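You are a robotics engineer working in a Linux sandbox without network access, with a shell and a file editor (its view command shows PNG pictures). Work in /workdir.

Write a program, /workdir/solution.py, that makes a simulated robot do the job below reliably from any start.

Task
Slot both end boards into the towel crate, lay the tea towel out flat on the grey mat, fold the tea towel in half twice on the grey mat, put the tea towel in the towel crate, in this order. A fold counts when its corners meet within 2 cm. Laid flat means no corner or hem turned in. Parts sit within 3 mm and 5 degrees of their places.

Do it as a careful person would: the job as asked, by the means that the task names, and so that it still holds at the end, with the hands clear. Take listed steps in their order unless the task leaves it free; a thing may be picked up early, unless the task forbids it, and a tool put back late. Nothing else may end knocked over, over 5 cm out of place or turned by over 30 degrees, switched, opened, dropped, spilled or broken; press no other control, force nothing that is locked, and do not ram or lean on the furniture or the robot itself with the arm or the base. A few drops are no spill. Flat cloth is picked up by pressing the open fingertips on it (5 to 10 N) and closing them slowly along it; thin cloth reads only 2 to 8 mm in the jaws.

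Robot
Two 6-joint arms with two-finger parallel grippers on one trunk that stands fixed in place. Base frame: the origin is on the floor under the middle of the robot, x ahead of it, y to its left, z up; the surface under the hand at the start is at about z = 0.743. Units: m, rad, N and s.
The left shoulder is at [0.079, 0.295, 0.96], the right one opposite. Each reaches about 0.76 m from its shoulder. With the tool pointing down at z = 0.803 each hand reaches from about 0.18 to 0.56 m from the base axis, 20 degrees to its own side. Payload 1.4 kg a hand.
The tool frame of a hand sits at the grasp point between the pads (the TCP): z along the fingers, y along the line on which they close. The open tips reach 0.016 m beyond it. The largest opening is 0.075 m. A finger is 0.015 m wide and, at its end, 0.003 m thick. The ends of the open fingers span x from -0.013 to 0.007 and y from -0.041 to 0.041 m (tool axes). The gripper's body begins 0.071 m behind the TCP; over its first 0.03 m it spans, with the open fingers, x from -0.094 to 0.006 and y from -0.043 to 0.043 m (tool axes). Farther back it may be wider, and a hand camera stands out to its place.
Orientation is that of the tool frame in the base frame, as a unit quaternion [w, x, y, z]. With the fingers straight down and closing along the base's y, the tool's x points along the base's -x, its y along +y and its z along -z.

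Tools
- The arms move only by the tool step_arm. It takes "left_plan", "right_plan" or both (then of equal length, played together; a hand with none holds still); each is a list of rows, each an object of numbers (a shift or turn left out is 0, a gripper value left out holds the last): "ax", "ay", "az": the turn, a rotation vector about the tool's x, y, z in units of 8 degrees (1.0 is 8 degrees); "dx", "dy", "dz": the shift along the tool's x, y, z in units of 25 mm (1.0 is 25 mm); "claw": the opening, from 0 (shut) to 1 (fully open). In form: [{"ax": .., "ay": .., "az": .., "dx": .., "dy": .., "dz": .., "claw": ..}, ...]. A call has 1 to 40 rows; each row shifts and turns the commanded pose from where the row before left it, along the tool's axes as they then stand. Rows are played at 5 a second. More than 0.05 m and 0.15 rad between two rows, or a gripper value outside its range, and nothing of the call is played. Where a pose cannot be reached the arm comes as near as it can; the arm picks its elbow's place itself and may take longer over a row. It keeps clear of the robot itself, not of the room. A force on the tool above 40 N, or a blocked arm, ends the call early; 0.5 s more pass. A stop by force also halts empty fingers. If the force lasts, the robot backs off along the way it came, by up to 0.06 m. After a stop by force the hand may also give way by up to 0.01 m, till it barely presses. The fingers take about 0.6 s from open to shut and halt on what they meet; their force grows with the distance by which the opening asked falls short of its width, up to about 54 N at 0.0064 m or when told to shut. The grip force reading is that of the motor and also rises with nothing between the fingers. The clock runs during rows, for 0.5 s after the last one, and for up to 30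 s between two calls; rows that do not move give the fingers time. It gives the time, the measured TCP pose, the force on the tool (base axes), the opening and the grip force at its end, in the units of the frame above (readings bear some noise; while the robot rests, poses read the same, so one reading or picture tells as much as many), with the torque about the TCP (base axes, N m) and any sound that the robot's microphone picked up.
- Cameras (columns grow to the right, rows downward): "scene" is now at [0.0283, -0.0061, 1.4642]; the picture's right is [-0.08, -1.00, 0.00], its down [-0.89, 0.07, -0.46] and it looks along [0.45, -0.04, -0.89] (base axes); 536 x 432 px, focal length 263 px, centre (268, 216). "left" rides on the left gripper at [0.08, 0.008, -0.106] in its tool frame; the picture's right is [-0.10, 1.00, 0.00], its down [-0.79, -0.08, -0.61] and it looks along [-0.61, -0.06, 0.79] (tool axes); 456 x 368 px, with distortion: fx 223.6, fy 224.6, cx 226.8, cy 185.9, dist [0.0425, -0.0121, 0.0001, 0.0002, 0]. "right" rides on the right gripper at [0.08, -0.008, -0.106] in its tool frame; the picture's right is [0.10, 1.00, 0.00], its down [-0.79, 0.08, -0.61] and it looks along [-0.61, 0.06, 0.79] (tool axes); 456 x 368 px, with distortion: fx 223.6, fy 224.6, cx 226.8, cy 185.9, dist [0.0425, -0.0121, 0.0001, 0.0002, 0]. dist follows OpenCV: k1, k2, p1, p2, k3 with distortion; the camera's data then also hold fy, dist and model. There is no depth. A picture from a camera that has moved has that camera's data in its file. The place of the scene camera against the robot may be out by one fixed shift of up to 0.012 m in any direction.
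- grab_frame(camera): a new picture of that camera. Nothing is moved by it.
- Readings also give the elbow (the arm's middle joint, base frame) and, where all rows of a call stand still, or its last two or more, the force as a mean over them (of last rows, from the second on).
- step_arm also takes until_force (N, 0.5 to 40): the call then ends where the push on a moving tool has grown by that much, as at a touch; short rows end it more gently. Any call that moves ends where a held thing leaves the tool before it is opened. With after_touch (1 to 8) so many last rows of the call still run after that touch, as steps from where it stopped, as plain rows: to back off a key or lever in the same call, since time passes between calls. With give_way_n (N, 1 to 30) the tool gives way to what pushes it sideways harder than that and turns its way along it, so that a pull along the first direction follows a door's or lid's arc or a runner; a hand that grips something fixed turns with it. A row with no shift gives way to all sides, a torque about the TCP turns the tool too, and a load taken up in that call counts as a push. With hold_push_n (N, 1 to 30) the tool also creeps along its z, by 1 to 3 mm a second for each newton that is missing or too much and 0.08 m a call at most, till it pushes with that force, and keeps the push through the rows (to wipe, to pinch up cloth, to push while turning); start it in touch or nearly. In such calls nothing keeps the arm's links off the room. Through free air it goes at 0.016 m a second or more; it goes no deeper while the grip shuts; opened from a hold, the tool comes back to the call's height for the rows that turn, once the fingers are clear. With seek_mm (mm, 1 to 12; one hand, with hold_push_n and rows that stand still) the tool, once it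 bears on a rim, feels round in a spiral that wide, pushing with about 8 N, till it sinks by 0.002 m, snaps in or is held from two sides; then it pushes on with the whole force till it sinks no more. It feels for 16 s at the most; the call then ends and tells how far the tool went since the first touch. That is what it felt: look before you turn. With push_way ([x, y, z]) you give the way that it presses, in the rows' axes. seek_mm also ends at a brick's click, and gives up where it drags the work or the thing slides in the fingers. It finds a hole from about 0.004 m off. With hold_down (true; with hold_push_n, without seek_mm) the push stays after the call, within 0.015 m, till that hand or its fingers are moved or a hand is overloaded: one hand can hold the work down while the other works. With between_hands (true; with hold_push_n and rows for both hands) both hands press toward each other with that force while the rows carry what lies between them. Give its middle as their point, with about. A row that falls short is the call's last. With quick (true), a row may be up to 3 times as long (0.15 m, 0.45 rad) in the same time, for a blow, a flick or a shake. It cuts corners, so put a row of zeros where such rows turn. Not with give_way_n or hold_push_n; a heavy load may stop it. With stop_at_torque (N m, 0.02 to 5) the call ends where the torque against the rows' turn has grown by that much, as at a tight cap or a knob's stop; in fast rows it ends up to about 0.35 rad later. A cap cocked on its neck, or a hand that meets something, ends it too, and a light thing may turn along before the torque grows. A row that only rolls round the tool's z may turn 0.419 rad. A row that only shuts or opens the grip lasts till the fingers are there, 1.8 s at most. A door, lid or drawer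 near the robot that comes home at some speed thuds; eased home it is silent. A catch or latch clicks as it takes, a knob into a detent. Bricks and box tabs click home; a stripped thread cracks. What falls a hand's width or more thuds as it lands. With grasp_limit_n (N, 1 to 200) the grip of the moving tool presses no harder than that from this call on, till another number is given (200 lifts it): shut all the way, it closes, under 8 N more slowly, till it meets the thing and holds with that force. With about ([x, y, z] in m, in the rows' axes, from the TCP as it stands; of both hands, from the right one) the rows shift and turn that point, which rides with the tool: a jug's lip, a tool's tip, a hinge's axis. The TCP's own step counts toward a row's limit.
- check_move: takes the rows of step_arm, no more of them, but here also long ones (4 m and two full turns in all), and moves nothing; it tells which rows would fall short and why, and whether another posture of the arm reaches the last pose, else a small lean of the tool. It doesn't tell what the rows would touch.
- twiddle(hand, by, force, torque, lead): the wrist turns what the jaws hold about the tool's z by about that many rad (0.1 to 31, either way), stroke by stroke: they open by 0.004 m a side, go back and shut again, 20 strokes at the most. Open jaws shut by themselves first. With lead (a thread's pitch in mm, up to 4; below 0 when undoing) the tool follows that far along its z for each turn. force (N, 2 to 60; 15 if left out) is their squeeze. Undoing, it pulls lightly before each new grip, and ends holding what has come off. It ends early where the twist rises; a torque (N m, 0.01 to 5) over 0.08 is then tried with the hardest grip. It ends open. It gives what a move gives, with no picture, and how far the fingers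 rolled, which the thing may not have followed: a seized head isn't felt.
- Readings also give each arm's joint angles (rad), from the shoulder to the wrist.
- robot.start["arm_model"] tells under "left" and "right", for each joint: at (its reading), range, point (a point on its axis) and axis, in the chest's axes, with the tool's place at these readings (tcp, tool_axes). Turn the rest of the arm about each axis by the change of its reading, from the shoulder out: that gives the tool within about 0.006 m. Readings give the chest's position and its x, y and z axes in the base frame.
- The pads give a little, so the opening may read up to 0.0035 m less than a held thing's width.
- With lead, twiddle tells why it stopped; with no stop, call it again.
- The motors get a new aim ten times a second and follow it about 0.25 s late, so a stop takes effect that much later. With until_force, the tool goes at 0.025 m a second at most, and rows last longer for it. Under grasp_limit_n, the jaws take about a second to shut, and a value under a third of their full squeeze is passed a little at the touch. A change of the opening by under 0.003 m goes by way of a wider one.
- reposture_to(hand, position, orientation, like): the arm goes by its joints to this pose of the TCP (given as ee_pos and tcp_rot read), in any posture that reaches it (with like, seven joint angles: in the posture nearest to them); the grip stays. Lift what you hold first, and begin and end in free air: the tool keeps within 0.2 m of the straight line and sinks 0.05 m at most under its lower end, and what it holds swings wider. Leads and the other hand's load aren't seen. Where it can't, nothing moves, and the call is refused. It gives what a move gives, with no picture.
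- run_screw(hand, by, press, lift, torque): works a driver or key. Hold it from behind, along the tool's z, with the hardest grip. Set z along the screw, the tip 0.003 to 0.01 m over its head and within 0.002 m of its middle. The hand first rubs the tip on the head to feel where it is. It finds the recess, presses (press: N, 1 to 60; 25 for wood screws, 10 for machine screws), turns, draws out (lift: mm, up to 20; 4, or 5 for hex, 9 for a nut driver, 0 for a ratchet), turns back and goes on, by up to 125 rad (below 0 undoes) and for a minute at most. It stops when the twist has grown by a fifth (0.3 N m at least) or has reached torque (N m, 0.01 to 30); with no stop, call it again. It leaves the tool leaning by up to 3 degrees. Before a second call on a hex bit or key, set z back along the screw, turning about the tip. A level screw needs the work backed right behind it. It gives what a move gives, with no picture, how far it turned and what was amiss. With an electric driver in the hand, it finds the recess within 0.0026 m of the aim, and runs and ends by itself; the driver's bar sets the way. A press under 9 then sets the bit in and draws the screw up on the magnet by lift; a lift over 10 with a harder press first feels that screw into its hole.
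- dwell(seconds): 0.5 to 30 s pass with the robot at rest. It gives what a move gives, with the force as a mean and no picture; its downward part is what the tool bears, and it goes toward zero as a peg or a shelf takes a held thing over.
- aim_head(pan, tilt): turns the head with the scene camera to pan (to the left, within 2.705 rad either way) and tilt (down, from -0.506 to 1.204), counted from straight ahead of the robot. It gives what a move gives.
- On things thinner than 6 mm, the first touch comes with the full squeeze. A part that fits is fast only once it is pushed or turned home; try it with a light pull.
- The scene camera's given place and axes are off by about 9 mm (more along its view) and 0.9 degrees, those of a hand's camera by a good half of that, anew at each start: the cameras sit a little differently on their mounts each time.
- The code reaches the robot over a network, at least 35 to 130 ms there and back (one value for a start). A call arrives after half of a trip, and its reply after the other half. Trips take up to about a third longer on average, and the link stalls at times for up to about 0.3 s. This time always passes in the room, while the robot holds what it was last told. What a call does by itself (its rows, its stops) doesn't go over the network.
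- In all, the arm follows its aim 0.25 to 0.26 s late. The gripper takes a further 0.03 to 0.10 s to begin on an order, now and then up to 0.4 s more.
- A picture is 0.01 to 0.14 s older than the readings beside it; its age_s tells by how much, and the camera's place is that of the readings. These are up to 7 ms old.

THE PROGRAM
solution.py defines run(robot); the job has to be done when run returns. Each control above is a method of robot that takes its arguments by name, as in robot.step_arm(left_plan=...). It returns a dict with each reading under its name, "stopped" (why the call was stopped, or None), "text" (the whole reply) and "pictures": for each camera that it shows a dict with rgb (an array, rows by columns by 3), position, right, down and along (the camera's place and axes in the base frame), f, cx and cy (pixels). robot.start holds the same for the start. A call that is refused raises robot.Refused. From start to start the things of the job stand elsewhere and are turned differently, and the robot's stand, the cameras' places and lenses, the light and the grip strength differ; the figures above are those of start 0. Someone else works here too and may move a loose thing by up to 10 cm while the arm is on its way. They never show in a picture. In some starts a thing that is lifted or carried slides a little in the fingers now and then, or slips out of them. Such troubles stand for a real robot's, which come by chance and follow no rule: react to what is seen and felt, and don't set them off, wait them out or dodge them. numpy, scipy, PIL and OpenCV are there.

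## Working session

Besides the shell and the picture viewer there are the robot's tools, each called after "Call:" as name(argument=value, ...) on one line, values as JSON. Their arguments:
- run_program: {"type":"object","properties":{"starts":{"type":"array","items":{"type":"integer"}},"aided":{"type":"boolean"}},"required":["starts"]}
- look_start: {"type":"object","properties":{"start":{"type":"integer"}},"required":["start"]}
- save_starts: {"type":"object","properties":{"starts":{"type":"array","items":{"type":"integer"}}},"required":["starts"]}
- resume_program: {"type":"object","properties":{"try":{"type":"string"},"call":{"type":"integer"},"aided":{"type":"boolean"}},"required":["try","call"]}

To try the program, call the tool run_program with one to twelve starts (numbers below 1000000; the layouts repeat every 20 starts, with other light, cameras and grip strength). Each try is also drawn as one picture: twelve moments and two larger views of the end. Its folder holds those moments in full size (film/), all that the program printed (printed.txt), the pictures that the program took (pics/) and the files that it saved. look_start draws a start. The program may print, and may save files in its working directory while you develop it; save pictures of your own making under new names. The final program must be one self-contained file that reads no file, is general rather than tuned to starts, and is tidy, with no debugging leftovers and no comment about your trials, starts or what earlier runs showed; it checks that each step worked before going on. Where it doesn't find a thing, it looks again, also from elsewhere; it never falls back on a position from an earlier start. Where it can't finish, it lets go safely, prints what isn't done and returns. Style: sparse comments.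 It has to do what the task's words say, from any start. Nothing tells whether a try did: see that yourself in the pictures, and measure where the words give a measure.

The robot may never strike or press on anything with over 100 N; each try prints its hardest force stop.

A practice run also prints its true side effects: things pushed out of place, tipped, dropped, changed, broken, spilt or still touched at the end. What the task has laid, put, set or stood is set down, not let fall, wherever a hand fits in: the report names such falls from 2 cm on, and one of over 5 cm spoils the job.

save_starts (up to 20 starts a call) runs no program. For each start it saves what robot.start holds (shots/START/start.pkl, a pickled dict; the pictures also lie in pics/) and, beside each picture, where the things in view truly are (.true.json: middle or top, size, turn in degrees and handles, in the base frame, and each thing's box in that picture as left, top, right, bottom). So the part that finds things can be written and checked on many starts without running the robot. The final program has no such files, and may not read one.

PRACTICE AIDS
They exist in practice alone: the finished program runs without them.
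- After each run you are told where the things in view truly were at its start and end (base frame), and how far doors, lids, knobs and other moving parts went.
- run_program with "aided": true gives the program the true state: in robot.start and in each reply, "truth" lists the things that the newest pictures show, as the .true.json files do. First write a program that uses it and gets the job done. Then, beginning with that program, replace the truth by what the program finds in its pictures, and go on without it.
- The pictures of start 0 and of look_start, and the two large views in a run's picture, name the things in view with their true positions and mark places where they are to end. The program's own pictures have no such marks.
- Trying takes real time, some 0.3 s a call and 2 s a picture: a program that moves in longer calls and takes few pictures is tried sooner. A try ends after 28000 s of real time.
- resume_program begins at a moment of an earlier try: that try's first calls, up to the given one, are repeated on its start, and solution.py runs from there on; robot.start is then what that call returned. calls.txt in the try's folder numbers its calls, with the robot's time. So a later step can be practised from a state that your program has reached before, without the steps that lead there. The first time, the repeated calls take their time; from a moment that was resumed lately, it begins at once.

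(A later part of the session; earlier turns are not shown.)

```bash
cd /workdir && ls -la . src tmp | head -100 && wc -l src/*.py && cat mk py build.py
```

```text
.:
total 140
drwxr-xr-x  8 agent agent  4096 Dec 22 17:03 .
drwxr-xr-x 22 root  root   4096 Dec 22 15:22 ..
-rw-r--r--  1 agent agent   271 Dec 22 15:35 build.py
-rw-r--r--  1 agent agent   421 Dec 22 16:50 cr.py
-rw-r--r--  1 agent agent  1593 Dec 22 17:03 fake.py
-rw-r--r--  1 agent agent   503 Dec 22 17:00 lib.py
-rwxr-xr-x  1 agent agent   120 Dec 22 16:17 mk
drwxr-xr-x  2 agent agent  4096 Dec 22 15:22 pics
-rwxr-xr-x  1 agent agent   105 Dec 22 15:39 py
-rw-r--r--  1 agent agent   866 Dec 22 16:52 replay.py
drwxr-xr-x 27 agent agent  4096 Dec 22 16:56 runs
-rw-r--r--  1 agent agent   360 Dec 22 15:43 sh.py
drwxr-xr-x 22 agent agent  4096 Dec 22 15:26 shots
-rw-r--r--  1 agent agent 65537 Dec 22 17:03 solution.py
drwxr-xr-x  2 agent agent  4096 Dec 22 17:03 src
drwxr-xr-x  3 agent agent  4096 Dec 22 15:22 start0
drwxr-xr-x  2 agent agent  4096 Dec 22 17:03 tmp
-rw-r--r--  1 agent agent   890 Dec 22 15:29 tools.py
-rw-r--r--  1 agent agent  1051 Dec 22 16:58 viz.py

src:
total 84
drwxr-xr-x 2 agent agent  4096 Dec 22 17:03 .
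drwxr-xr-x 8 agent agent  4096 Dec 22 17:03 ..
-rw-r--r-- 1 agent agent 10552 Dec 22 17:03 a_core.py
-rw-r--r-- 1 agent agent  7922 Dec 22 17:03 b_motion.py
-rw-r--r-- 1 agent agent  8151 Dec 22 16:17 c_edges.py
-rw-r--r-- 1 agent agent 13237 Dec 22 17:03 d_world.py
-rw-r--r-- 1 agent agent  4320 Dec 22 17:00 e_outline.py
-rw-r--r-- 1 agent agent  7174 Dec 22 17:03 f_cloth.py
-rw-r--r-- 1 agent agent  9454 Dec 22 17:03 g_spread.py
-rw-r--r-- 1 agent agent  1908 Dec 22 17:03 z_dev.py

tmp:
total 6996
drwxr-xr-x 2 agent agent    4096 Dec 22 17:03 .
drwxr-xr-x 8 agent agent    4096 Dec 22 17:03 ..
-rw-r--r-- 1 agent agent 1017320 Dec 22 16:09 cm.pkl
-rw-r--r-- 1 agent agent    2164 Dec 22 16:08 cm.py
-rw-r--r-- 1 agent agent    1946 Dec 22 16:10 cm2.py
-rw-r--r-- 1 agent agent    1182 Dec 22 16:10 cm3.py
-rw-r--r-- 1 agent agent    1011 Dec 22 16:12 cm4.py
-rw-r--r-- 1 agent agent     813 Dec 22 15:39 col.py
-rw-r--r-- 1 agent agent  371011 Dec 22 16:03 data.pkl
-rw-r--r-- 1 agent agent    1145 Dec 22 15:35 e1.py
-rw-r--r-- 1 agent agent    2448 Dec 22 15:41 e2.py
-rw-r--r-- 1 agent agent    2371 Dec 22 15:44 e3.py
-rw-r--r-- 1 agent agent    1234 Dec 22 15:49 e4.py
-rw-r--r-- 1 agent agent     994 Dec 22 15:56 e5.py
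-rw-r--r-- 1 agent agent    1368 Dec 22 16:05 e6.py
-rw-r--r-- 1 agent agent    1794 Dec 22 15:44 e_common.py
-rw-r--r-- 1 agent agent    1738 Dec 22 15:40 fit1.py
-rw-r--r-- 1 agent agent    1943 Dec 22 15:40 fit2.py
-rw-r--r-- 1 agent agent    2029 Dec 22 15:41 fit3.py
-rw-r--r-- 1 agent agent    2156 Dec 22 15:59 fit4.py
-rw-r--r-- 1 agent agent    1088 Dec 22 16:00 fit5.py
-rw-r--r-- 1 agent agent    1734 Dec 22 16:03 fit6.py
-rw-r--r-- 1 agent agent 2839828 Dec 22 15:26 m0.png
-rw-r--r-- 1 agent agent 2804364 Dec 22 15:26 m1.png
-rw-r--r-- 1 agent agent     934 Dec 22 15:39 ov.py
-rw-r--r-- 1 agent agent     640 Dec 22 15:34 reach.py
-rw-r--r-- 1 agent agent     591 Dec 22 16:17 t1.py
-rw-r--r-- 1 agent agent     766 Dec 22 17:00 t2.py
-rw-r--r-- 1 agent agent    1059 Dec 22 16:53 t3.py
-rw-r--r-- 1 agent agent     976 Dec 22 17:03 t4.py
-rw-r--r-- 1 agent agent    2317 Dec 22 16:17 x1.py
-rw-r--r-- 1 agent agent    1076 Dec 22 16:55 x2.py
-rw-r--r-- 1 agent agent    1291 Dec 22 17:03 x3.py
-rw-r--r-- 1 agent agent    3411 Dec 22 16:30 x_common.py
  252 src/a_core.py
  161 src/b_motion.py
  165 src/c_edges.py
  269 src/d_world.py
   74 src/e_outline.py
  141 src/f_cloth.py
  182 src/g_spread.py
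   40 src/z_dev.py
 1284 total
#!/bin/bash
cd /workdir; python3 build.py src/a_core.py src/b_motion.py src/c_edges.py src/d_world.py "$@" src/z_dev.py
#!/bin/bash
cd /workdir; rm -f tmp/v.png; PYTHONPATH=$PYTHONPATH:/workdir:/workdir/tmp exec python3 "$@"
import sys,pickle
parts=sys.argv[1:]
s=''.join(open(p).read() for p in parts)
if any('z_dev' in p for p in parts):
    s+='\n_ARM_MODEL='+repr(pickle.load(open('shots/0/start.pkl','rb'))['arm_model'])+'\n'
open('solution.py','w').write(s)
compile(s,'solution.py','exec')
```

```bash
cd /workdir && cat src/a_core.py src/b_motion.py
```

```text
"""Slots two end boards into a crate, then spreads, folds and stows a tea towel."""
import copy
import itertools

import cv2
import numpy as np
from scipy import ndimage, optimize
from scipy.spatial.transform import Rotation

HANDS = ("left", "right")
SIDE = {"left": 1.0, "right": -1.0}
OTHER = {"left": "right", "right": "left"}
UP = np.array([0.0, 0.0, 1.0])
TIP = 0.016


class Failed(Exception):
    """A step could not be done."""


# ---------------------------------------------------------------- geometry

def unit(v):
    v = np.asarray(v, float)
    return v / max(np.linalg.norm(v), 1e-12)


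def norm(v):
    return float(np.linalg.norm(v))


def turn(vector):
    return cv2.Rodrigues(np.asarray(vector, float))[0]


def turn_vector(matrix):
    return Rotation.from_matrix(matrix).as_rotvec()


def wrap(angle, period=2 * np.pi):
    return (angle + period / 2) % period - period / 2


def heading(v):
    return float(np.arctan2(v[1], v[0]))


def level(angle):
    return np.array([np.cos(angle), np.sin(angle), 0.0])


def at(xy, z):
    return np.array([xy[0], xy[1], z], float)


def pose(position, rotation=np.eye(3)):
    matrix = np.eye(4)
    matrix[:3, :3] = rotation
    matrix[:3, 3] = position
    return matrix


def inverse(frame):
    return pose(-frame[:3, :3].T @ frame[:3, 3], frame[:3, :3].T)


def apply(frame, points):
    return np.asarray(points, float) @ frame[:3, :3].T + frame[:3, 3]


def shifted(frame, by):
    return pose(frame[:3, 3] + by, frame[:3, :3])


def nudged(frame, by):
    """A frame shifted and turned about its own origin along the outer axes."""
    return pose(frame[:3, 3] + by[:3], turn(by[3:6]) @ frame[:3, :3])


def blend(a, b, share):
    spin = turn_vector(a[:3, :3].T @ b[:3, :3])
    return pose(a[:3, 3] + share * (b[:3, 3] - a[:3, 3]), a[:3, :3] @ turn(share * spin))


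def gap(a, b):
    return norm(a[:3, 3] - b[:3, 3]), norm(turn_vector(a[:3, :3].T @ b[:3, :3]))


def downward(yaw=0.0, lean=0.0, toward=None):
    """Fingers down, the camera looking along yaw; the tips then swing by lean toward a heading."""
    swing = np.cross(level(yaw if toward is None else toward), UP)
    return turn(lean * swing) @ turn(yaw * UP) @ np.diag([-1.0, 1.0, -1.0])


# ---------------------------------------------------------------- kinematics

class Arm:
    """Closed-form inverse kinematics: a swivel, three joints in one plane, a side swing and a roll."""

    def __init__(self, model, chest):
        self.used = [i for i, axis in enumerate(model["axis"]) if norm(axis) > 0.5]
        self.rest = np.array(model["at"])[self.used]
        self.range = np.array(model["range"])[self.used]
        self.points = points = apply(chest, np.array(model["point"])[self.used])
        self.axes = axes = np.array([chest[:3, :3] @ unit(model["axis"][i]) for i in self.used])
        self.tool = chest @ pose(model["tcp"], Rotation.from_matrix(np.array(model["tool_axes"]).T).as_matrix())
        self.base = points[0]
        wrist = points[5] + axes[5] * ((points[4] - points[5]) @ axes[5])
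        self.wrist = apply(inverse(self.tool), wrist)
        out = level(heading(wrist - self.base))
        self.shoulder = np.array([(points[1] - self.base) @ out, points[1, 2]])
        self.links = [norm(points[2] - points[1]), norm(points[3] - points[2]), norm(wrist - points[3])]
        across = np.cross(UP, out)
        swing = unit(np.cross(wrist - points[3], across))
        self.signs = np.sign([axes[0] @ UP, *(axes[1:4] @ across), axes[4] @ swing, axes[5] @ self.tool[:3, 2]])
        self.zero = self.rest - self.signs * self.angles(self.tool)

    def angles(self, tool):
        wrist = apply(tool, self.wrist)
        swivel = heading(wrist - self.base)
        out = level(swivel)
        across = np.array([-out[1], out[0], 0.0])
        pointing = tool[:3, 2]
        pitch = np.arctan2(pointing @ out, pointing[2])
        reach = np.array([(wrist - self.base) @ out, wrist[2]]) - self.shoulder
        reach -= self.links[2] * np.array([np.sin(pitch), np.cos(pitch)])
        upper, fore = self.links[:2]
        cosine = np.clip((reach @ reach - upper ** 2 - fore ** 2) / (2 * upper * fore), -0.999, 0.999)
        elbow = np.arccos(cosine)
        lift = np.arctan2(*reach) - np.arctan2(fore * np.sin(elbow), upper + fore * cosine)
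        swing = UP * np.sin(pitch) - out * np.cos(pitch)
        roll = np.arctan2(tool[:3, 1] @ swing, -tool[:3, 0] @ swing)
        return np.array([swivel, lift, elbow, pitch - lift - elbow, np.arcsin(np.clip(pointing @ across, -1, 1)), roll])

    def joints(self, tool):
        middle = self.range.mean(1)
        return middle + wrap(self.zero + self.signs * self.angles(tool) - middle)

    def room(self, tool):
        """How far (rad) a pose stays from the ends of the joints; below zero it is out of reach."""
        joints = self.joints(tool)
        return float(min((joints - self.range[:, 0]).min(), (self.range[:, 1] - joints).min(), (joints[2] - 0.3) / 3))

    def chain(self, joints):
        """The places and axes of the joints, and the pose of the tool."""
        frame, points, axes = np.eye(4), [], []
        for point, axis, angle in zip(self.points, self.axes, joints - self.rest):
            points.append(apply(frame, point))
            axes.append(frame[:3, :3] @ axis)
            spin = turn(axis * angle)
            frame = frame @ pose(point - spin @ point, spin)
        return np.array(points), np.array(axes), frame @ self.tool

    def forward(self, joints):
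        return self.chain(joints)[2]

    def balls(self, tool, width):
        """Balls (x, y, z, radius) that cover the hand and then the forearm."""
        joints = self.chain(self.joints(tool))[0]
        hand = np.array([(0, 0, 0, 0.014 + 0.4 * width), (-0.02, 0, -0.04, 0.033 + 0.4 * width), (-0.044, 0, -0.085, 0.055),
                         (-0.044, 0, -0.135, 0.048), (0.035, 0, -0.12, 0.025), (0.087, 0, -0.113, 0.03)])
        centres = np.vstack([apply(tool, hand[:, :3]), joints[4], np.linspace(joints[3], joints[2], 5)])
        return np.c_[centres, np.r_[hand[:, 3], np.full(6, 0.057)]]

    def off_trunk(self, balls):
        """How far the balls stay from the trunk and from the arm's own column."""
        trunk = np.linalg.norm(np.maximum(np.abs(balls[:, :2]) - (0.145, 0.07), 0), axis=1) - np.minimum(balls[:, 3], 0.045)
        above = np.maximum(balls[:7, 2] - self.shoulder[1], 0)
        column = np.linalg.norm(np.c_[balls[:7, :2] - self.base[:2], above], axis=1) - balls[:7, 3] - 0.075
        return float(min(trunk.min(), column.min()))

    def bearing(self, point):
        return heading(np.asarray(point)[:2] - self.base[:2])


def apart(balls, others):
    """The gap between two sets of balls; leading axes broadcast."""
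    a, b = balls[..., :, None, :], others[..., None, :, :]
    return (np.linalg.norm(a[..., :3] - b[..., :3], axis=-1) - a[..., 3] - b[..., 3]).min((-1, -2))


class Drift:
    """A Kalman filter for how far a hand lies from its readings: tool, joint zeros, sag and arm base."""

    def __init__(self, arm):
        self.arm = arm
        self.settled = False
        self.values = np.r_[-0.0007, 0, -0.0018, np.zeros(9), np.radians([-1.2, -0.6, -1.9, -5.7]), 0.002, 0, -0.003, 0, -0.015, 0]
        spread = np.r_[0.0006, 0.0006, 0.0015, np.radians([0.4, 0.4, 0.4, 0.7, 0.7, 0.7, 2, 2, 2, 1, 1, 1, 1.5]),
                       0.014, 0.012, 0.003, 0.006, 0.006, 0.015]
        self.doubt = np.diag(spread ** 2)
        self.noise = np.diag(np.r_[np.full(3, 0.0007), np.full(3, 0.002)] ** 2)

    def slopes(self, told):
        points, axes, _ = self.arm.chain(self.arm.joints(told))
        swings = np.c_[np.cross(axes, told[:3, 3] - points), axes].T
        levers = np.cross(axes, apply(told, (-0.044, 0, -0.1)) - points)[:, 2]
        base = np.eye(6)
        base[:3, 3:] = np.cross(np.eye(3), told[:3, 3] - self.arm.base).T
        return np.hstack([np.kron(np.eye(2), told[:3, :3]), swings, (swings * levers)[:, 1:5], base])

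    def true(self, told):
        return nudged(told, self.slopes(told) @ self.values)

    def told(self, true):
        guess = nudged(true, -self.slopes(true) @ self.values)
        return nudged(true, -self.slopes(guess) @ self.values)

    def covariance(self, told):
        slopes = self.slopes(told)
        return slopes @ self.doubt @ slopes.T + self.noise

    def learn(self, told, change, left_over):
        """Takes in that the hand was found off by change, with that covariance left over."""
        before = self.covariance(told)
        gain = self.doubt @ self.slopes(told).T @ np.linalg.inv(before)
        self.values = self.values + gain @ change
        self.doubt = self.doubt - gain @ (before - left_over) @ gain.T


# ---------------------------------------------------------------- pictures

class View:
    """A picture, freed of lens distortion, with the pose of its camera."""

    def __init__(self, picture):
        self.lens = np.array([[picture["f"], 0, picture["cx"] - 0.5],
                              [0, picture.get("fy", picture["f"]), picture["cy"] - 0.5], [0, 0, 1.0]])
        self.rgb = np.ascontiguousarray(picture["rgb"], np.uint8)
        if picture.get("dist") is not None:
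            size = self.rgb.shape[1::-1]
            maps = cv2.initUndistortRectifyMap(self.lens, np.array(picture["dist"], float), None, self.lens, size, cv2.CV_32FC1)
            self.rgb = cv2.remap(self.rgb, *maps, cv2.INTER_CUBIC, borderMode=cv2.BORDER_REPLICATE)
        axes = np.array([picture["right"], picture["down"], picture["along"]]).T
        self.told = pose(picture["position"], Rotation.from_matrix(axes).as_matrix())
        self.pose = self.told
        self.smooth = cv2.GaussianBlur(self.rgb.astype(np.float32), (0, 0), 0.7)
        self.hidden = np.zeros(self.rgb.shape[:2], np.uint8)

    def project(self, points, camera=None):
        local = apply(inverse(self.pose if camera is None else camera), points)
        return (local / np.maximum(local[..., 2:], 1e-3)) @ self.lens[:2].T

    def rays(self, pixels, camera=None):
        pixels = np.asarray(pixels, float)
        local = np.concatenate([pixels, np.ones_like(pixels[..., :1])], -1) @ np.linalg.inv(self.lens).T
        return local @ (self.pose if camera is None else camera)[:3, :3].T

    def on_level(self, pixels, z, camera=None):
        origin = (self.pose if camera is None else camera)[:3, 3]
        rays = self.rays(pixels, camera)
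        return origin + rays * (z - origin[2]) / np.minimum(rays[..., 2:], -1e-3)


# ---------------------------------------------------------------- motion

OPENING = 0.075
CRUISE = 0.92


class Halted(Failed):
    """A move ended before its last row."""


def row_between(a, b):
    step = inverse(a) @ b
    values = np.r_[step[:3, 3] / 0.025, turn_vector(step[:3, :3]) / np.radians(8)]
    return {key: round(float(value), 5) for key, value in zip(("dx", "dy", "dz", "ax", "ay", "az"), values)}


def paced(paths, speed, spin):
    """Resamples the hands' paths together into one pose a row."""
    legs = max(map(len, paths.values())) - 1
    paths = {hand: path + path[-1:] * (legs + 1 - len(path)) for hand, path in paths.items()}
    seconds = [max(max(np.divide(gap(*path[leg:leg + 2]), (speed, spin))) for path in paths.values()) + 1e-6 for leg in range(legs)]
    clock = np.r_[0, np.cumsum(seconds)]
    places = np.interp(np.linspace(0, clock[-1], int(5 * clock[-1]) + 2)[1:], clock, np.arange(legs + 1)).clip(0, legs - 1e-9)
    return {hand: [blend(*path[int(place):int(place) + 2], place % 1) for place in places] for hand, path in paths.items()}


class Body:
    """The robot, moved through true poses in the base frame."""

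    def __init__(self, robot):
        self.robot = robot
        self.state = robot.start
        chest = pose(self.state["chest position"], np.array(self.state["chest axes"]).T)
        self.arms = {hand: Arm(robot.start["arm_model"][hand], chest) for hand in HANDS}
        self.drift = {hand: Drift(arm) for hand, arm in self.arms.items()}

    def told(self, hand):
        w, x, y, z = self.state[hand + "_tcp_rot"]
        return pose(self.state[hand + "_ee_pos"], Rotation.from_quat([x, y, z, w]).as_matrix())

    def tool(self, hand):
        return self.drift[hand].true(self.told(hand))

    def width(self, hand):
        return self.state[hand + "_grip_width"]

    def force(self, hand):
        return np.array(self.state[hand + "_wrist_force"])

    def look(self, camera):
        return View(self.robot.grab_frame(camera=camera)["pictures"][camera])

    def play(self, rows, **options):
        """Plays rows of step_arm and returns why they ended early, if they did."""
        try:
            self.state = self.robot.step_arm(**{hand + "_plan": plan for hand, plan in rows.items()}, **options)
        except self.robot.Refused as refusal:
            raise Failed(f"a move was refused: {refusal}") from refusal
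        return self.state["stopped"] or next((key for key in self.state if "out of reach" in key), None)

    def jaws(self, widths, **options):
        self.play({hand: [{"claw": width / OPENING}, {}] for hand, width in widths.items()}, **options)

    def follow(self, paths, speed=0.2, spin=0.6, width=None, **options):
        """Leads the hands together through their lists of poses."""
        paths = paced({hand: [self.tool(hand), *path] for hand, path in paths.items()}, speed, spin)
        rows = {}
        for hand, path in paths.items():
            aims = [self.told(hand), *map(self.drift[hand].told, path)]
            rows[hand] = [row_between(a, b) for a, b in zip(aims, aims[1:])]
            if width is not None:
                rows[hand][0]["claw"] = (width[hand] if isinstance(width, dict) else width) / OPENING
        for first in range(0, len(aims) - 1, 40):
            reason = self.play({hand: plan[first:first + 40] for hand, plan in rows.items()}, **options)
            if reason:
                raise Halted(reason + str(self.state.get(reason, '')))

    def move(self, hand, *path, **options):
        self.follow({hand: path}, **options)

    def rows(self, hand, by, count=1):
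        """Rows that shift the commanded pose, wherever the hand itself is held back."""
        told = self.told(hand)
        return [row_between(told, shifted(told, np.asarray(by) / count)) for _ in range(count)]

    def give(self, hand):
        """How far (m) the command must sink below a surface for each newton of push."""
        return 0.0042 * norm((self.told(hand)[:3, 3] - self.arms[hand].base)[:2])

    def settle(self, goals, within=0.0012):
        """Takes up what the soft joints have left of the way."""
        for _ in range(3):
            astray = {hand: [goal] for hand, goal in goals.items() if np.dot(gap(self.tool(hand), goal), (1, 0.05)) > within}
            if not astray:
                return
            self.follow(astray, speed=0.1)

    def in_reach(self, hand, goal, about=(0, 0, 0)):
        """The pose, leaned about a point of the tool as far as the arm's reach or the trunk demands."""
        arm, point = self.arms[hand], apply(goal, about)
        swing = np.cross(level(arm.bearing(point)), UP)
        near = norm((point - arm.base)[:2]) < 0.33
        found = []
        for lean in np.radians([*range(0, -27 * near, -3), *range(0, 110, 2)]):
            rotation = turn(lean * swing) @ goal[:3, :3]
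            leaned = pose(point - rotation @ about, rotation)
            if arm.room(leaned) > 0.1:
                found.append((arm.off_trunk(arm.balls(leaned, 0.0)), leaned))
                if found[-1][0] > 0.012 or len(found) > 9:
                    return max(found, key=lambda option: option[0])[1]
        if not found:
            raise Failed(f"the {hand} hand cannot reach {point.round(2)}")
        return found[0][1]

    def risen(self, hand, tool):
        return self.in_reach(hand, shifted(tool, UP * (CRUISE - tool[2, 3]))) if tool[2, 3] < CRUISE else tool

    def waiting(self, hand, swivel=0.0):
        angle = SIDE[hand] * swivel
        return pose(at(self.arms[hand].base + 0.29 * level(angle), 0.97), downward(angle))

    def route(self, hand, *stops):
        """Joint-wise from stop to stop, kept at the cruising height."""
        arm = self.arms[hand]
        joints = [arm.joints(stop) for stop in stops]
        between = [arm.forward(q) for a, b in zip(joints, joints[1:]) for q in np.linspace(a, b, 12 // (len(stops) - 1) + 1)[1:]]
        return [self.risen(hand, tool) if tool[2, 3] < CRUISE - 0.01 else tool for tool in between]

    def clearance(self, paths):
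        """The least gap of the arms to each other and to the trunk along paths of equal length."""
        balls = {hand: np.array([self.arms[hand].balls(tool, self.width(hand)) for tool in paths.get(hand, [self.tool(hand)])])
                 for hand in HANDS}
        trunk = min(self.arms[hand].off_trunk(step) for hand in paths for step in balls[hand])
        return min(trunk, float(apart(*balls.values()).min()))

    def travel(self, goals, width=None, speed=0.22):
        """Up, across and down to the goals, by the first way that keeps the arms clear."""
        starts = {hand: self.risen(hand, self.tool(hand)) for hand in goals}
        ends = {hand: self.risen(hand, goal) for hand, goal in goals.items()}
        enough = min(0.015, self.clearance({hand: [starts[hand], ends[hand]] for hand in goals}) - 0.004)
        ways = []
        for detours, late in itertools.product(((), HANDS[:1], HANDS[1:], HANDS), (None, *HANDS)):
            paths = {}
            for hand in goals:
                route = self.route(hand, starts[hand], *[self.waiting(hand)] * (hand in detours), ends[hand])
                paths[hand] = [starts[hand]] * 8 + route if hand == late else [starts[hand]] + route + route[-1:] * 7
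            ways.append((self.clearance(paths), paths))
            if ways[-1][0] > enough:
                break
        room, paths = max(ways, key=lambda way: way[0])
        if room < enough - 0.02:
            raise Failed("the arms have no clear way")
        self.follow({hand: path + [goals[hand]] for hand, path in paths.items()}, speed=speed, spin=0.68, width=width)

    def park(self, hands=HANDS):
        goals = {hand: self.waiting(hand, 1.1) for hand in hands}
        goals = {hand: goal for hand, goal in goals.items() if gap(self.tool(hand), goal)[0] > 0.06}
        if goals:
            self.travel(goals)
```

```bash
cd /workdir && cat src/c_edges.py src/d_world.py
```

```text
# ---------------------------------------------------------------- edge fitting

COLOURS = {"table": (140, 176, 212), "mat": (88, 95, 101), "wood": (226, 188, 124),
           "board": (225, 228, 228), "room": (150, 145, 135)}
SIDE_SHADE = {"wood": (0.66, 0.56, 0.42), "board": (0.72, 0.72, 0.72), "mat": (0.9, 0.9, 0.9), "table": (0.9, 0.9, 0.9)}


class Box:
    """A block of some material; it belongs to a part, in whose frame it is given."""

    def __init__(self, part, material, centre, size, fine=False):
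        self.part, self.material, self.fine = part, material, fine
        self.centre, self.half = np.array(centre, float), np.array(size, float) / 2

    def edges(self):
        for axis in range(3):
            for u, v in ((-1, -1), (-1, 1), (1, -1), (1, 1)):
                a, b = np.roll([-1, u, v], axis), np.roll([1, u, v], axis)
                if self.half[2] > 0.003 or min(a[2], b[2]) > 0:
                    yield self.centre + a * self.half, self.centre + b * self.half


def first_hit(boxes, frames, origin, rays):
    """Depth and expected log colour of what each ray meets first."""
    depth = np.full(len(rays), np.inf)
    colour = np.tile(np.log(COLOURS["room"]), (len(rays), 1))
    for box in boxes:
        frame = frames[box.part]
        start = apply(inverse(frame), origin) - box.centre
        way = rays @ frame[:3, :3]
        way[np.abs(way) < 1e-9] = 1e-9
        near = (-np.sign(way) * box.half - start) / way
        far = (np.sign(way) * box.half - start) / way
        entry = near.max(1)
        hit = (entry < far.min(1)) & (entry > 0) & (entry < depth)
        depth[hit] = entry[hit]
        sideways = np.abs(frame[2, :3])[near[hit].argmax(1)] < 0.7
        colour[hit] = np.log(COLOURS[box.material]) + sideways[:, None] * np.log(SIDE_SHADE[box.material])
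    return depth, colour


def sample(image, pixels, border=cv2.BORDER_REPLICATE, outside=0):
    pixels = np.asarray(pixels, np.float32)
    flat = pixels.reshape(len(pixels), -1, 2)
    values = cv2.remap(image, flat, None, cv2.INTER_LINEAR, borderMode=border, borderValue=outside)
    return values.reshape(pixels.shape[:-1] + image.shape[2:])


class Matches:
    """Points on the edges of modelled parts, each with the line in the picture on which it was seen."""

    def __init__(self, view, boxes, frames, reach, parts=None, camera=None):
        self.view = view
        camera = view.pose if camera is None else camera
        self.part, self.point = np.zeros(0, str), np.zeros((0, 3))
        self.pixel = self.normal = np.zeros((0, 2))
        self.expected = self.part
        found = [edge for box in boxes if (parts is None or box.part in parts) and (reach < 5 or not box.fine)
                 for a, b in box.edges() for edge in self.spread(box.part, a, b, frames[box.part], camera)]
        if not found:
            return
        part, point, pixel, normal, depth = map(np.concatenate, zip(*found))
        sides = np.concatenate([pixel, pixel + 1.2 * normal, pixel - 1.2 * normal])
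        met, colour = first_hit(boxes, frames, camera[:3, 3], view.rays(sides, camera))
        _, ahead, behind = np.split(colour, 3)
        change = ahead - behind
        keep = (met[:len(pixel)] > depth - 0.001) & (np.linalg.norm(change, axis=1) > 0.3)
        keep &= sample(view.hidden, pixel, cv2.BORDER_CONSTANT, 1) == 0
        if not keep.any():
            return
        part, point, pixel, normal, change = (v[keep] for v in (part, point, pixel, normal, change))
        offset, good = self.search(pixel, normal, change, reach)
        self.expected = part
        self.part, self.point, self.normal = part[good], point[good], normal[good]
        self.pixel = (pixel + offset[:, None] * normal)[good]

    def spread(self, part, a, b, frame, camera):
        share = np.linspace(0, 1, 25)
        local = apply(inverse(camera) @ frame, a + share[:, None] * (b - a))
        front = local[:, 2] > 0.04
        if front.sum() < 2:
            return
        pixels = self.view.project(local[front], np.eye(4))
        run = np.linalg.norm(pixels - pixels[0], axis=1)
        if run[-1] < 5:
            return
        points = a + np.interp(np.linspace(2.5, run[-1] - 2.5, int(run[-1] / 4)), run, share[front])[:, None] * (b - a)
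        local = apply(inverse(camera) @ frame, points)
        along = (pixels[-1] - pixels[0]) / run[-1]
        pixels = self.view.project(local, np.eye(4))
        inside = ((pixels > 4) & (pixels < np.array(self.view.rgb.shape[1::-1]) - 5)).all(1)
        count = int(inside.sum())
        if count:
            yield np.full(count, part), points[inside], pixels[inside], np.tile([-along[1], along[0]], (count, 1)), local[inside, 2]

    def search(self, pixel, normal, change, reach):
        steps = np.arange(-reach - 1.5, reach + 1.6, 0.5)
        line = pixel[:, None] + steps[None, :, None] * normal[:, None]
        along = (normal[:, ::-1] * [1, -1])[:, None]
        profile = sum(sample(self.view.smooth, line + k * along) for k in (-1.3, 0, 1.3)) / 3
        covered = ndimage.maximum_filter1d(sample(self.view.hidden, line, cv2.BORDER_CONSTANT, 1), 7, axis=1)[:, 3:-3]
        logs = np.log(profile + 4)
        jump = stress_hue(logs[:, 6:] - logs[:, :-6])
        wanted = stress_hue(change)
        size = np.linalg.norm(wanted, axis=1)[:, None]
        agreeing = np.einsum("nsc,nc->ns", jump, wanted) / size
        astray = np.sqrt(np.maximum((jump ** 2).sum(2) - agreeing ** 2, 0))
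        score = np.minimum((agreeing - 0.6 * astray) / size, 0.8)
        slope = np.linalg.norm(profile[:, 2:] - profile[:, :-2], axis=2)
        left, middle, right = slope[:, 1:-3], slope[:, 2:-2], slope[:, 3:-1]
        score[(middle < left) | (middle <= right) | (covered > 0)] = 0
        best = (score * (1 - 0.4 * np.abs(steps[3:-3]) / reach)).argmax(1)
        pick = np.arange(len(best)), best
        fraction = 0.5 * (right[pick] - left[pick]) / np.maximum(2 * middle[pick] - left[pick] - right[pick], 1e-6)
        return steps[3:-3][best] + 0.5 * np.clip(fraction, -1, 1), score[pick] > 0.15

    def misfit(self, frames, camera):
        world = np.zeros_like(self.point)
        for part in np.unique(self.part):
            mine = self.part == part
            world[mine] = apply(frames[part], self.point[mine])
        return ((self.view.project(world, camera) - self.pixel) * self.normal).sum(1)


def stress_hue(logs):
    return logs - 0.55 * logs.mean(-1, keepdims=True)


def robust_fit(misfit, values, scale, rounds=4):
    """Gauss-Newton with Cauchy weights for values that are a priori standard normal; also gives their covariance."""
    errors, identity = misfit(values), np.eye(len(values))
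    slopes = np.array([(misfit(values + 0.01 * step) - errors) / 0.01 for step in identity]).T
    for _ in range(rounds):
        weighted = slopes.T * (0.25 / (scale ** 2 + errors ** 2))
        doubt = np.linalg.inv(weighted @ slopes + identity)
        values = values - doubt @ (weighted @ errors + values)
        errors = misfit(values)
    return values, doubt


def align(view, boxes, arrange, count, parts, reaches):
    """Fits count values; arrange turns them into the frames of the parts and the pose of the camera."""
    values = np.zeros(count)
    for reach in reaches:
        frames, camera = arrange(values)
        matches = Matches(view, boxes, frames, reach, parts, camera)
        values, doubt = robust_fit(lambda v: matches.misfit(*arrange(v)), values, reach / 5)
    return values, doubt, matches


class Fit:
    """Fitted frames and camera, with how well the picture bears them out."""

    def __init__(self, frames, camera, change, doubt, matches):
        self.frames, self.camera, self.change, self.doubt = frames, camera, change, doubt
        self.expected = matches.expected
        self.fitting = matches.part[np.abs(matches.misfit(frames, camera)) < 1.2]

    def count(self, part=None):
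        return len(self.fitting) if part is None else int((self.fitting == part).sum())

    def share(self, part=None):
        return self.count(part) / max(len(self.expected) if part is None else (self.expected == part).sum(), 1)


# ---------------------------------------------------------------- the things of the job

TABLE_Z, MAT_Z = 0.74, 0.743
MAT = 0.49
TABLE = np.array([1.2, 0.7])
CRATE = np.array([0.358, 0.252, 0.06])
PLANK = 0.008
SLOT_X = 0.165
BOARD = np.array([0.234, 0.008, 0.066])
TOWEL = np.array([0.45, 0.30])
BALL = np.array([unit(way) for way in itertools.product((-1, 0, 1), repeat=3)])


def furniture():
    boxes = [Box("table", "table", (0, 0, -0.001), (*TABLE, 0.002)),
             Box("mat", "mat", (0, 0, 0.0015), (MAT, MAT, 0.003)),
             Box("crate", "wood", (0, 0, PLANK / 2), (*CRATE[:2], PLANK))]
    for side in (-1, 1):
        boxes.append(Box("crate", "wood", (0, side * (CRATE[1] - PLANK) / 2, CRATE[2] / 2), (CRATE[0], PLANK, CRATE[2])))
        for x in (-SLOT_X - 0.0088, -SLOT_X + 0.0088, SLOT_X - 0.0088, SLOT_X + 0.0088):
            centre = (x, side * (CRATE[1] / 2 - 1.5 * PLANK), (CRATE[2] + PLANK) / 2)
            boxes.append(Box("crate", "wood", centre, (0.0075, PLANK, CRATE[2] - PLANK), fine=True))
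    return boxes


def finger_ends(width):
    return np.array([[0.007, side * (width / 2 + 0.0015), 0.0135] for side in (-1, 1)])


def hand_outline(width):
    """Points along the outer edges of the fingers, the gripper's body and the camera, in the tool frame."""
    tip, half = (0, 0.003, TIP), np.array([0, width / 2, 0])
    lines = [np.linspace(half + tip + np.array([x, 0, 0]), half + root, 12)
             for x, root in ((0.007, (0, 0.032, -0.056)), (-0.008, (-0.08, 0.012, -0.056)), (0, (-0.04, 0.03, -0.056)))]
    lines += [np.linspace((-0.094, 0, -0.071), (-0.094, 0.045, -0.071), 5), np.linspace((0.1, 0.022, -0.09), (0.115, 0.022, -0.115), 4)]
    points = np.vstack(lines)
    return np.vstack([points, points * (1, -1, 1)])


def gripper_mask(view, mount, width):
    """Where the hand's own fingers and body show in its camera."""
    mask = np.zeros(view.rgb.shape[:2], np.uint8)
    shapes = [[(x, y, z) for x, z in ((-0.004, -0.055), (-0.07, -0.055), (-0.02, -0.14)) for y in (-0.07, 0.07)]]
    for side in (-1, 1):
        outline = [(0.006, 0, TIP), (0.006, 0.004, TIP), (-0.013, 0, TIP), (-0.001, 0.019, -0.02), (-0.004, 0.032, -0.056),
                   (-0.004, 0, -0.056), (-0.08, 0, -0.056)]
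        shapes.append([(x, side * (width / 2 + y), z) for x, y, z in outline])
    for shape in shapes:
        cv2.fillConvexPoly(mask, cv2.convexHull(np.int32(view.project(np.array(shape), mount).round())), 1)
    return cv2.dilate(mask, np.ones((3, 3)))


def find_fingertips(views, mount, width):
    """Pixels of both fingertips: the fingers are what stays dark in all pictures of a hand's camera."""
    brightest = np.max([view.smooth.max(2) for view in views], axis=0)
    tips = []
    for column, row in np.int32(views[0].project(finger_ends(width), mount)):
        window = brightest[row - 40:row + 60, column - 45:column + 45]
        finger, ground = np.percentile(window[-20:], 12), np.median(window[:60])
        fine = cv2.resize(window, None, fx=4, fy=4, interpolation=cv2.INTER_LINEAR)
        labels, count = ndimage.label(fine < (finger + ground) / 2)
        if count == 0 or ground < finger + 40:
            return None
        rows, columns = np.nonzero(labels == np.bincount(labels[-80:].ravel(), minlength=2)[1:].argmax() + 1)
        end = rows < rows.min() + 12
        tips.append((np.array([columns[end].mean(), rows.min()]) + 0.5) / 4 - 0.5 + (column - 45, row - 40))
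    return np.array(tips)


def largest(mask):
    labels, count = ndimage.label(mask)
    return labels == np.bincount(labels.ravel())[1:].argmax() + 1 if count else np.zeros(mask.shape, bool)


def disc(radius):
    return cv2.getStructuringElement(cv2.MORPH_ELLIPSE, (2 * int(radius) + 1,) * 2)


def morph(mask, operation, radius):
    return cv2.morphologyEx(mask.astype(np.uint8), operation, disc(radius)) > 0


def hull(mask):
    return cv2.fillConvexPoly(np.zeros(mask.shape, np.uint8), cv2.convexHull(cv2.findNonZero(mask.astype(np.uint8))), 1) > 0


def wooden(rgb):
    return (rgb[..., 1] > 1.25 * rgb[..., 2]) & (rgb[..., 0] > 50)


def reddish(rgb):
    return (rgb[..., 0] > 1.17 * rgb[..., 1] + 5) & (rgb[..., 1] < 1.17 * rgb[..., 2])


class Chart:
    """A picture redrawn as seen from straight above; rows run along x and columns along y."""

    def __init__(self, view, z, centre, size, step):
        self.z, self.step = z, step
        self.origin = np.asarray(centre)[:2] - np.asarray(size) / 2
        cells = np.stack(np.indices(np.int32(np.broadcast_to(size, 2) / step)), -1)
        self.points = self.point(cells)
        self.pixels = view.project(self.points).clip(-9, 9999)
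        self.rgb = sample(view.smooth, self.pixels)
        self.seen = sample(view.hidden, self.pixels, cv2.BORDER_CONSTANT, 1) == 0

    def point(self, cells):
        xy = self.origin + self.step * np.asarray(cells, float)
        return np.concatenate([xy, np.full_like(xy[..., :1], self.z)], -1)

    def cell(self, points):
        return (np.asarray(points)[..., :2] - self.origin) / self.step

    def frame(self, mask, area, z=TABLE_Z):
        """The frame of the rectangle round a region of about that area, its x along the longer side."""
        if not 0.5 < mask.sum() * self.step ** 2 / area < 1.6:
            return None
        corners = cv2.boxPoints(cv2.minAreaRect(np.float32(self.points[mask][:, :2])))
        side = max(np.diff(corners[:3], axis=0), key=norm)
        return pose(at(corners.mean(0), z), turn(UP * wrap(heading(side), np.pi)))


class World:
    """Where the things are, and pictures whose cameras have been placed against them."""

    SLIDING = np.array([1, 1, 0, 0, 0, 4.0])

    def __init__(self, body):
        self.body = body
        self.boxes = furniture()
        self.frames = {}
        self.head = np.eye(4)
        self.mount = {}

    def refine(self, view, loose, reaches, sway=np.zeros((6, 6)), fixed=(), mount=np.eye(4)):
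        """Fits loose parts (with the spread of each freedom) and the camera (with the root of its covariance)."""
        carrier = view.pose @ inverse(mount)

        def arrange(values):
            frames = dict(self.frames)
            for part, by in zip(loose, values[6:].reshape(-1, 6)):
                by = by * loose[part]
                frames[part] = frames[part] @ pose(by[:3], turn(by[3:]))
            return frames, nudged(carrier, sway @ values[:6]) @ mount

        boxes = [box for box in self.boxes if box.part in self.frames]
        values, doubt, matches = align(view, boxes, arrange, 6 + 6 * len(loose), (*loose, *fixed), reaches)
        return Fit(*arrange(values), sway @ values[:6], sway @ doubt[:6, :6] @ sway.T, matches)

    def survey(self):
        """Finds the table, the mat and the crate, and sets the scene camera right against them."""
        self.body.park()
        for pan, tilt in ((0.0, 1.1), (-0.2, 1.0), (0.2, 1.0), (0.0, 1.2)):
            self.body.state = self.body.robot.aim_head(pan=pan, tilt=tilt)
            if self.find_furniture(self.body.look("scene")):
                return
        raise Failed("the mat and the crate are not to be seen")

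    def find_furniture(self, view):
        rgb = Chart(view, TABLE_Z, (0.55, 0), (0.9, 1.6), 0.004).rgb + 4
        blueness = np.log(rgb[..., 2] / rgb[..., 0])
        blue = largest(morph((blueness > np.percentile(blueness, 90) - 0.14) & (rgb[..., 2] > 100), cv2.MORPH_OPEN, 1))
        if not blue.any():
            return False
        view.smooth *= np.float32(COLOURS["table"] / np.median(rgb[blue] - 4, axis=0))
        low, high = (Chart(view, z, (0.55, 0), (0.9, 1.6), 0.004) for z in (TABLE_Z, TABLE_Z + 0.035))
        table = hull(blue)
        dark = largest(morph(table & (low.rgb.max(2) < 135) & ~wooden(low.rgb), cv2.MORPH_OPEN, 2))
        wood = largest(morph(wooden(high.rgb) & morph(table, cv2.MORPH_DILATE, 2), cv2.MORPH_OPEN, 4))
        found = {"table": low.frame(table, TABLE.prod()), "mat": low.frame(dark, MAT ** 2), "crate": high.frame(wood, CRATE[:2].prod())}
        if any(frame is None for frame in found.values()):
            return False
        self.frames.update(found)
        fit = self.refine(view, dict.fromkeys(found, 0.03 * self.SLIDING), (14, 7, 3, 2), np.diag([0.008] * 3 + [0.012] * 3))
        self.frames, self.head = fit.frames, inverse(view.told) @ fit.camera
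        return min(fit.share("mat"), fit.share("crate")) > 0.4

    def cover_arms(self, view, hands):
        for hand in hands:
            for *centre, radius in self.body.arms[hand].balls(self.body.tool(hand), self.body.width(hand)):
                ring = centre + 1.1 * radius * BALL
                if apply(inverse(view.pose), ring)[:, 2].min() > 0.01:
                    cv2.fillConvexPoly(view.hidden, cv2.convexHull(np.int32(view.project(ring).clip(-3000, 3000))), 1)

    def off_things(self, tool, width):
        """How far a hand stays from the walls of the crate and from the boards."""
        points = apply(tool, hand_outline(width))
        gaps = []
        for box in self.boxes:
            if box.part in self.frames and box.half[2] > 0.005 and not box.fine:
                beyond = np.abs(apply(inverse(self.frames[box.part]), points) - box.centre) - box.half
                gaps.append((np.linalg.norm(np.maximum(beyond, 0), axis=1) + np.minimum(beyond.max(1), 0)).min())
        return min(gaps)

    def within(self, part, points, half):
        return (np.abs(apply(inverse(self.frames[part]), points)[..., :2]) < half).all(-1)

    def balance(self, view):
        """Takes the colour cast out of a picture by the mat and the table in it."""
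        pixels = np.stack(np.meshgrid(*(np.arange(2, n, 6) for n in view.rgb.shape[1::-1])), -1).reshape(-1, 2)
        pixels = pixels[view.hidden[pixels[:, 1], pixels[:, 0]] == 0]
        points = view.on_level(pixels, TABLE_Z)
        expected = np.where(self.within("mat", points, MAT / 2)[:, None], COLOURS["mat"], COLOURS["table"])
        gains = np.log(expected / (view.smooth[pixels[:, 1], pixels[:, 0]] + 1))[self.within("table", points, TABLE / 2)]
        gain = np.zeros(3)
        for radius in (0.4, 0.2, 0.12):
            near = np.abs(gains - gain).max(1, initial=0) < radius
            if near.sum() > 30:
                gain = np.median(gains[near], axis=0)
        view.smooth *= np.float32(np.exp(gain))

    def overview(self):
        view = self.body.look("scene")
        view.pose = view.told @ self.head
        self.cover_arms(view, HANDS)
        self.balance(view)
        return view

    def peek(self, hand):
        return self.place(hand, self.body.look(hand), self.body.told(hand), self.body.width(hand), [OTHER[hand]])

    def place(self, hand, view, told, width, others=()):
        """Finds where a hand's camera was from the furniture it shows, and lets the arm learn from that."""
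        drift, mount = self.body.drift[hand], self.mount[hand]
        view.pose = drift.true(told) @ mount
        view.hidden = gripper_mask(view, mount, width)
        self.cover_arms(view, others)
        self.balance(view)
        uncovered = view.hidden
        view.hidden = uncovered | morph(reddish(view.smooth), cv2.MORPH_DILATE, 14)
        fit = self.refine(view, {"crate": 0.002 * self.SLIDING}, (22, 11, 5, 3, 2)[2 * drift.settled:],
                          np.linalg.cholesky(drift.covariance(told)), ("mat", "table"), mount)
        view.hidden = uncovered
        if fit.count() > 50 and fit.share() > 0.45:
            drift.learn(told, fit.change, fit.doubt)
            view.pose = fit.camera
        return view

    def calibrate(self):
        """Shows each hand's camera the mat from several postures."""
        body, shots = self.body, {hand: [] for hand in HANDS}
        stances = [(0.33, 0.30, 0.97, -0.2, 0.0), (0.50, 0.27, 0.92, -1.3, 0.2), (0.42, 0.17, 0.92, 0.8, 0.0),
                   (0.36, 0.19, 0.92, -1.6, 0.1), (0.50, 0.17, 0.92, -0.2, 0.3), (0.40, 0.42, 0.92, 0.0, 0.0), (0.5, 0.44, 0.92, 0.0, 0.0)]
        for number, (x, y, z, yaw, lean) in enumerate(stances):
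            body.travel({hand: body.in_reach(hand, pose((x, SIDE[hand] * y, z), downward(SIDE[hand] * yaw, lean, -0.6 * SIDE[hand])))
                         for hand in HANDS}, width=OPENING)
            for hand in HANDS:
                shots[hand].append((body.look(hand), body.told(hand), body.width(hand)))
            if number >= 4 and all([self.find_mount(hand, shots[hand]) for hand in HANDS]):
                break
        for hand in HANDS:
            for shot in shots[hand]:
                self.place(hand, *shot)
            body.drift[hand].settled = True

    def find_mount(self, hand, shots):
        view, told, width = shots[0]
        mount = self.mount[hand] = inverse(told) @ view.told
        tips = find_fingertips([shot[0] for shot in shots], mount, width)
        if tips is None:
            return False
        spread = np.repeat([0.005, 0.008], 3)
        fit = optimize.least_squares(
            lambda v: np.r_[(view.project(finger_ends(width), nudged(mount, v * spread)) - tips).ravel() / 0.3, v], np.zeros(6))
        if fit.cost < 20:
            self.mount[hand] = nudged(mount, fit.x * spread)
        return fit.cost < 20
```

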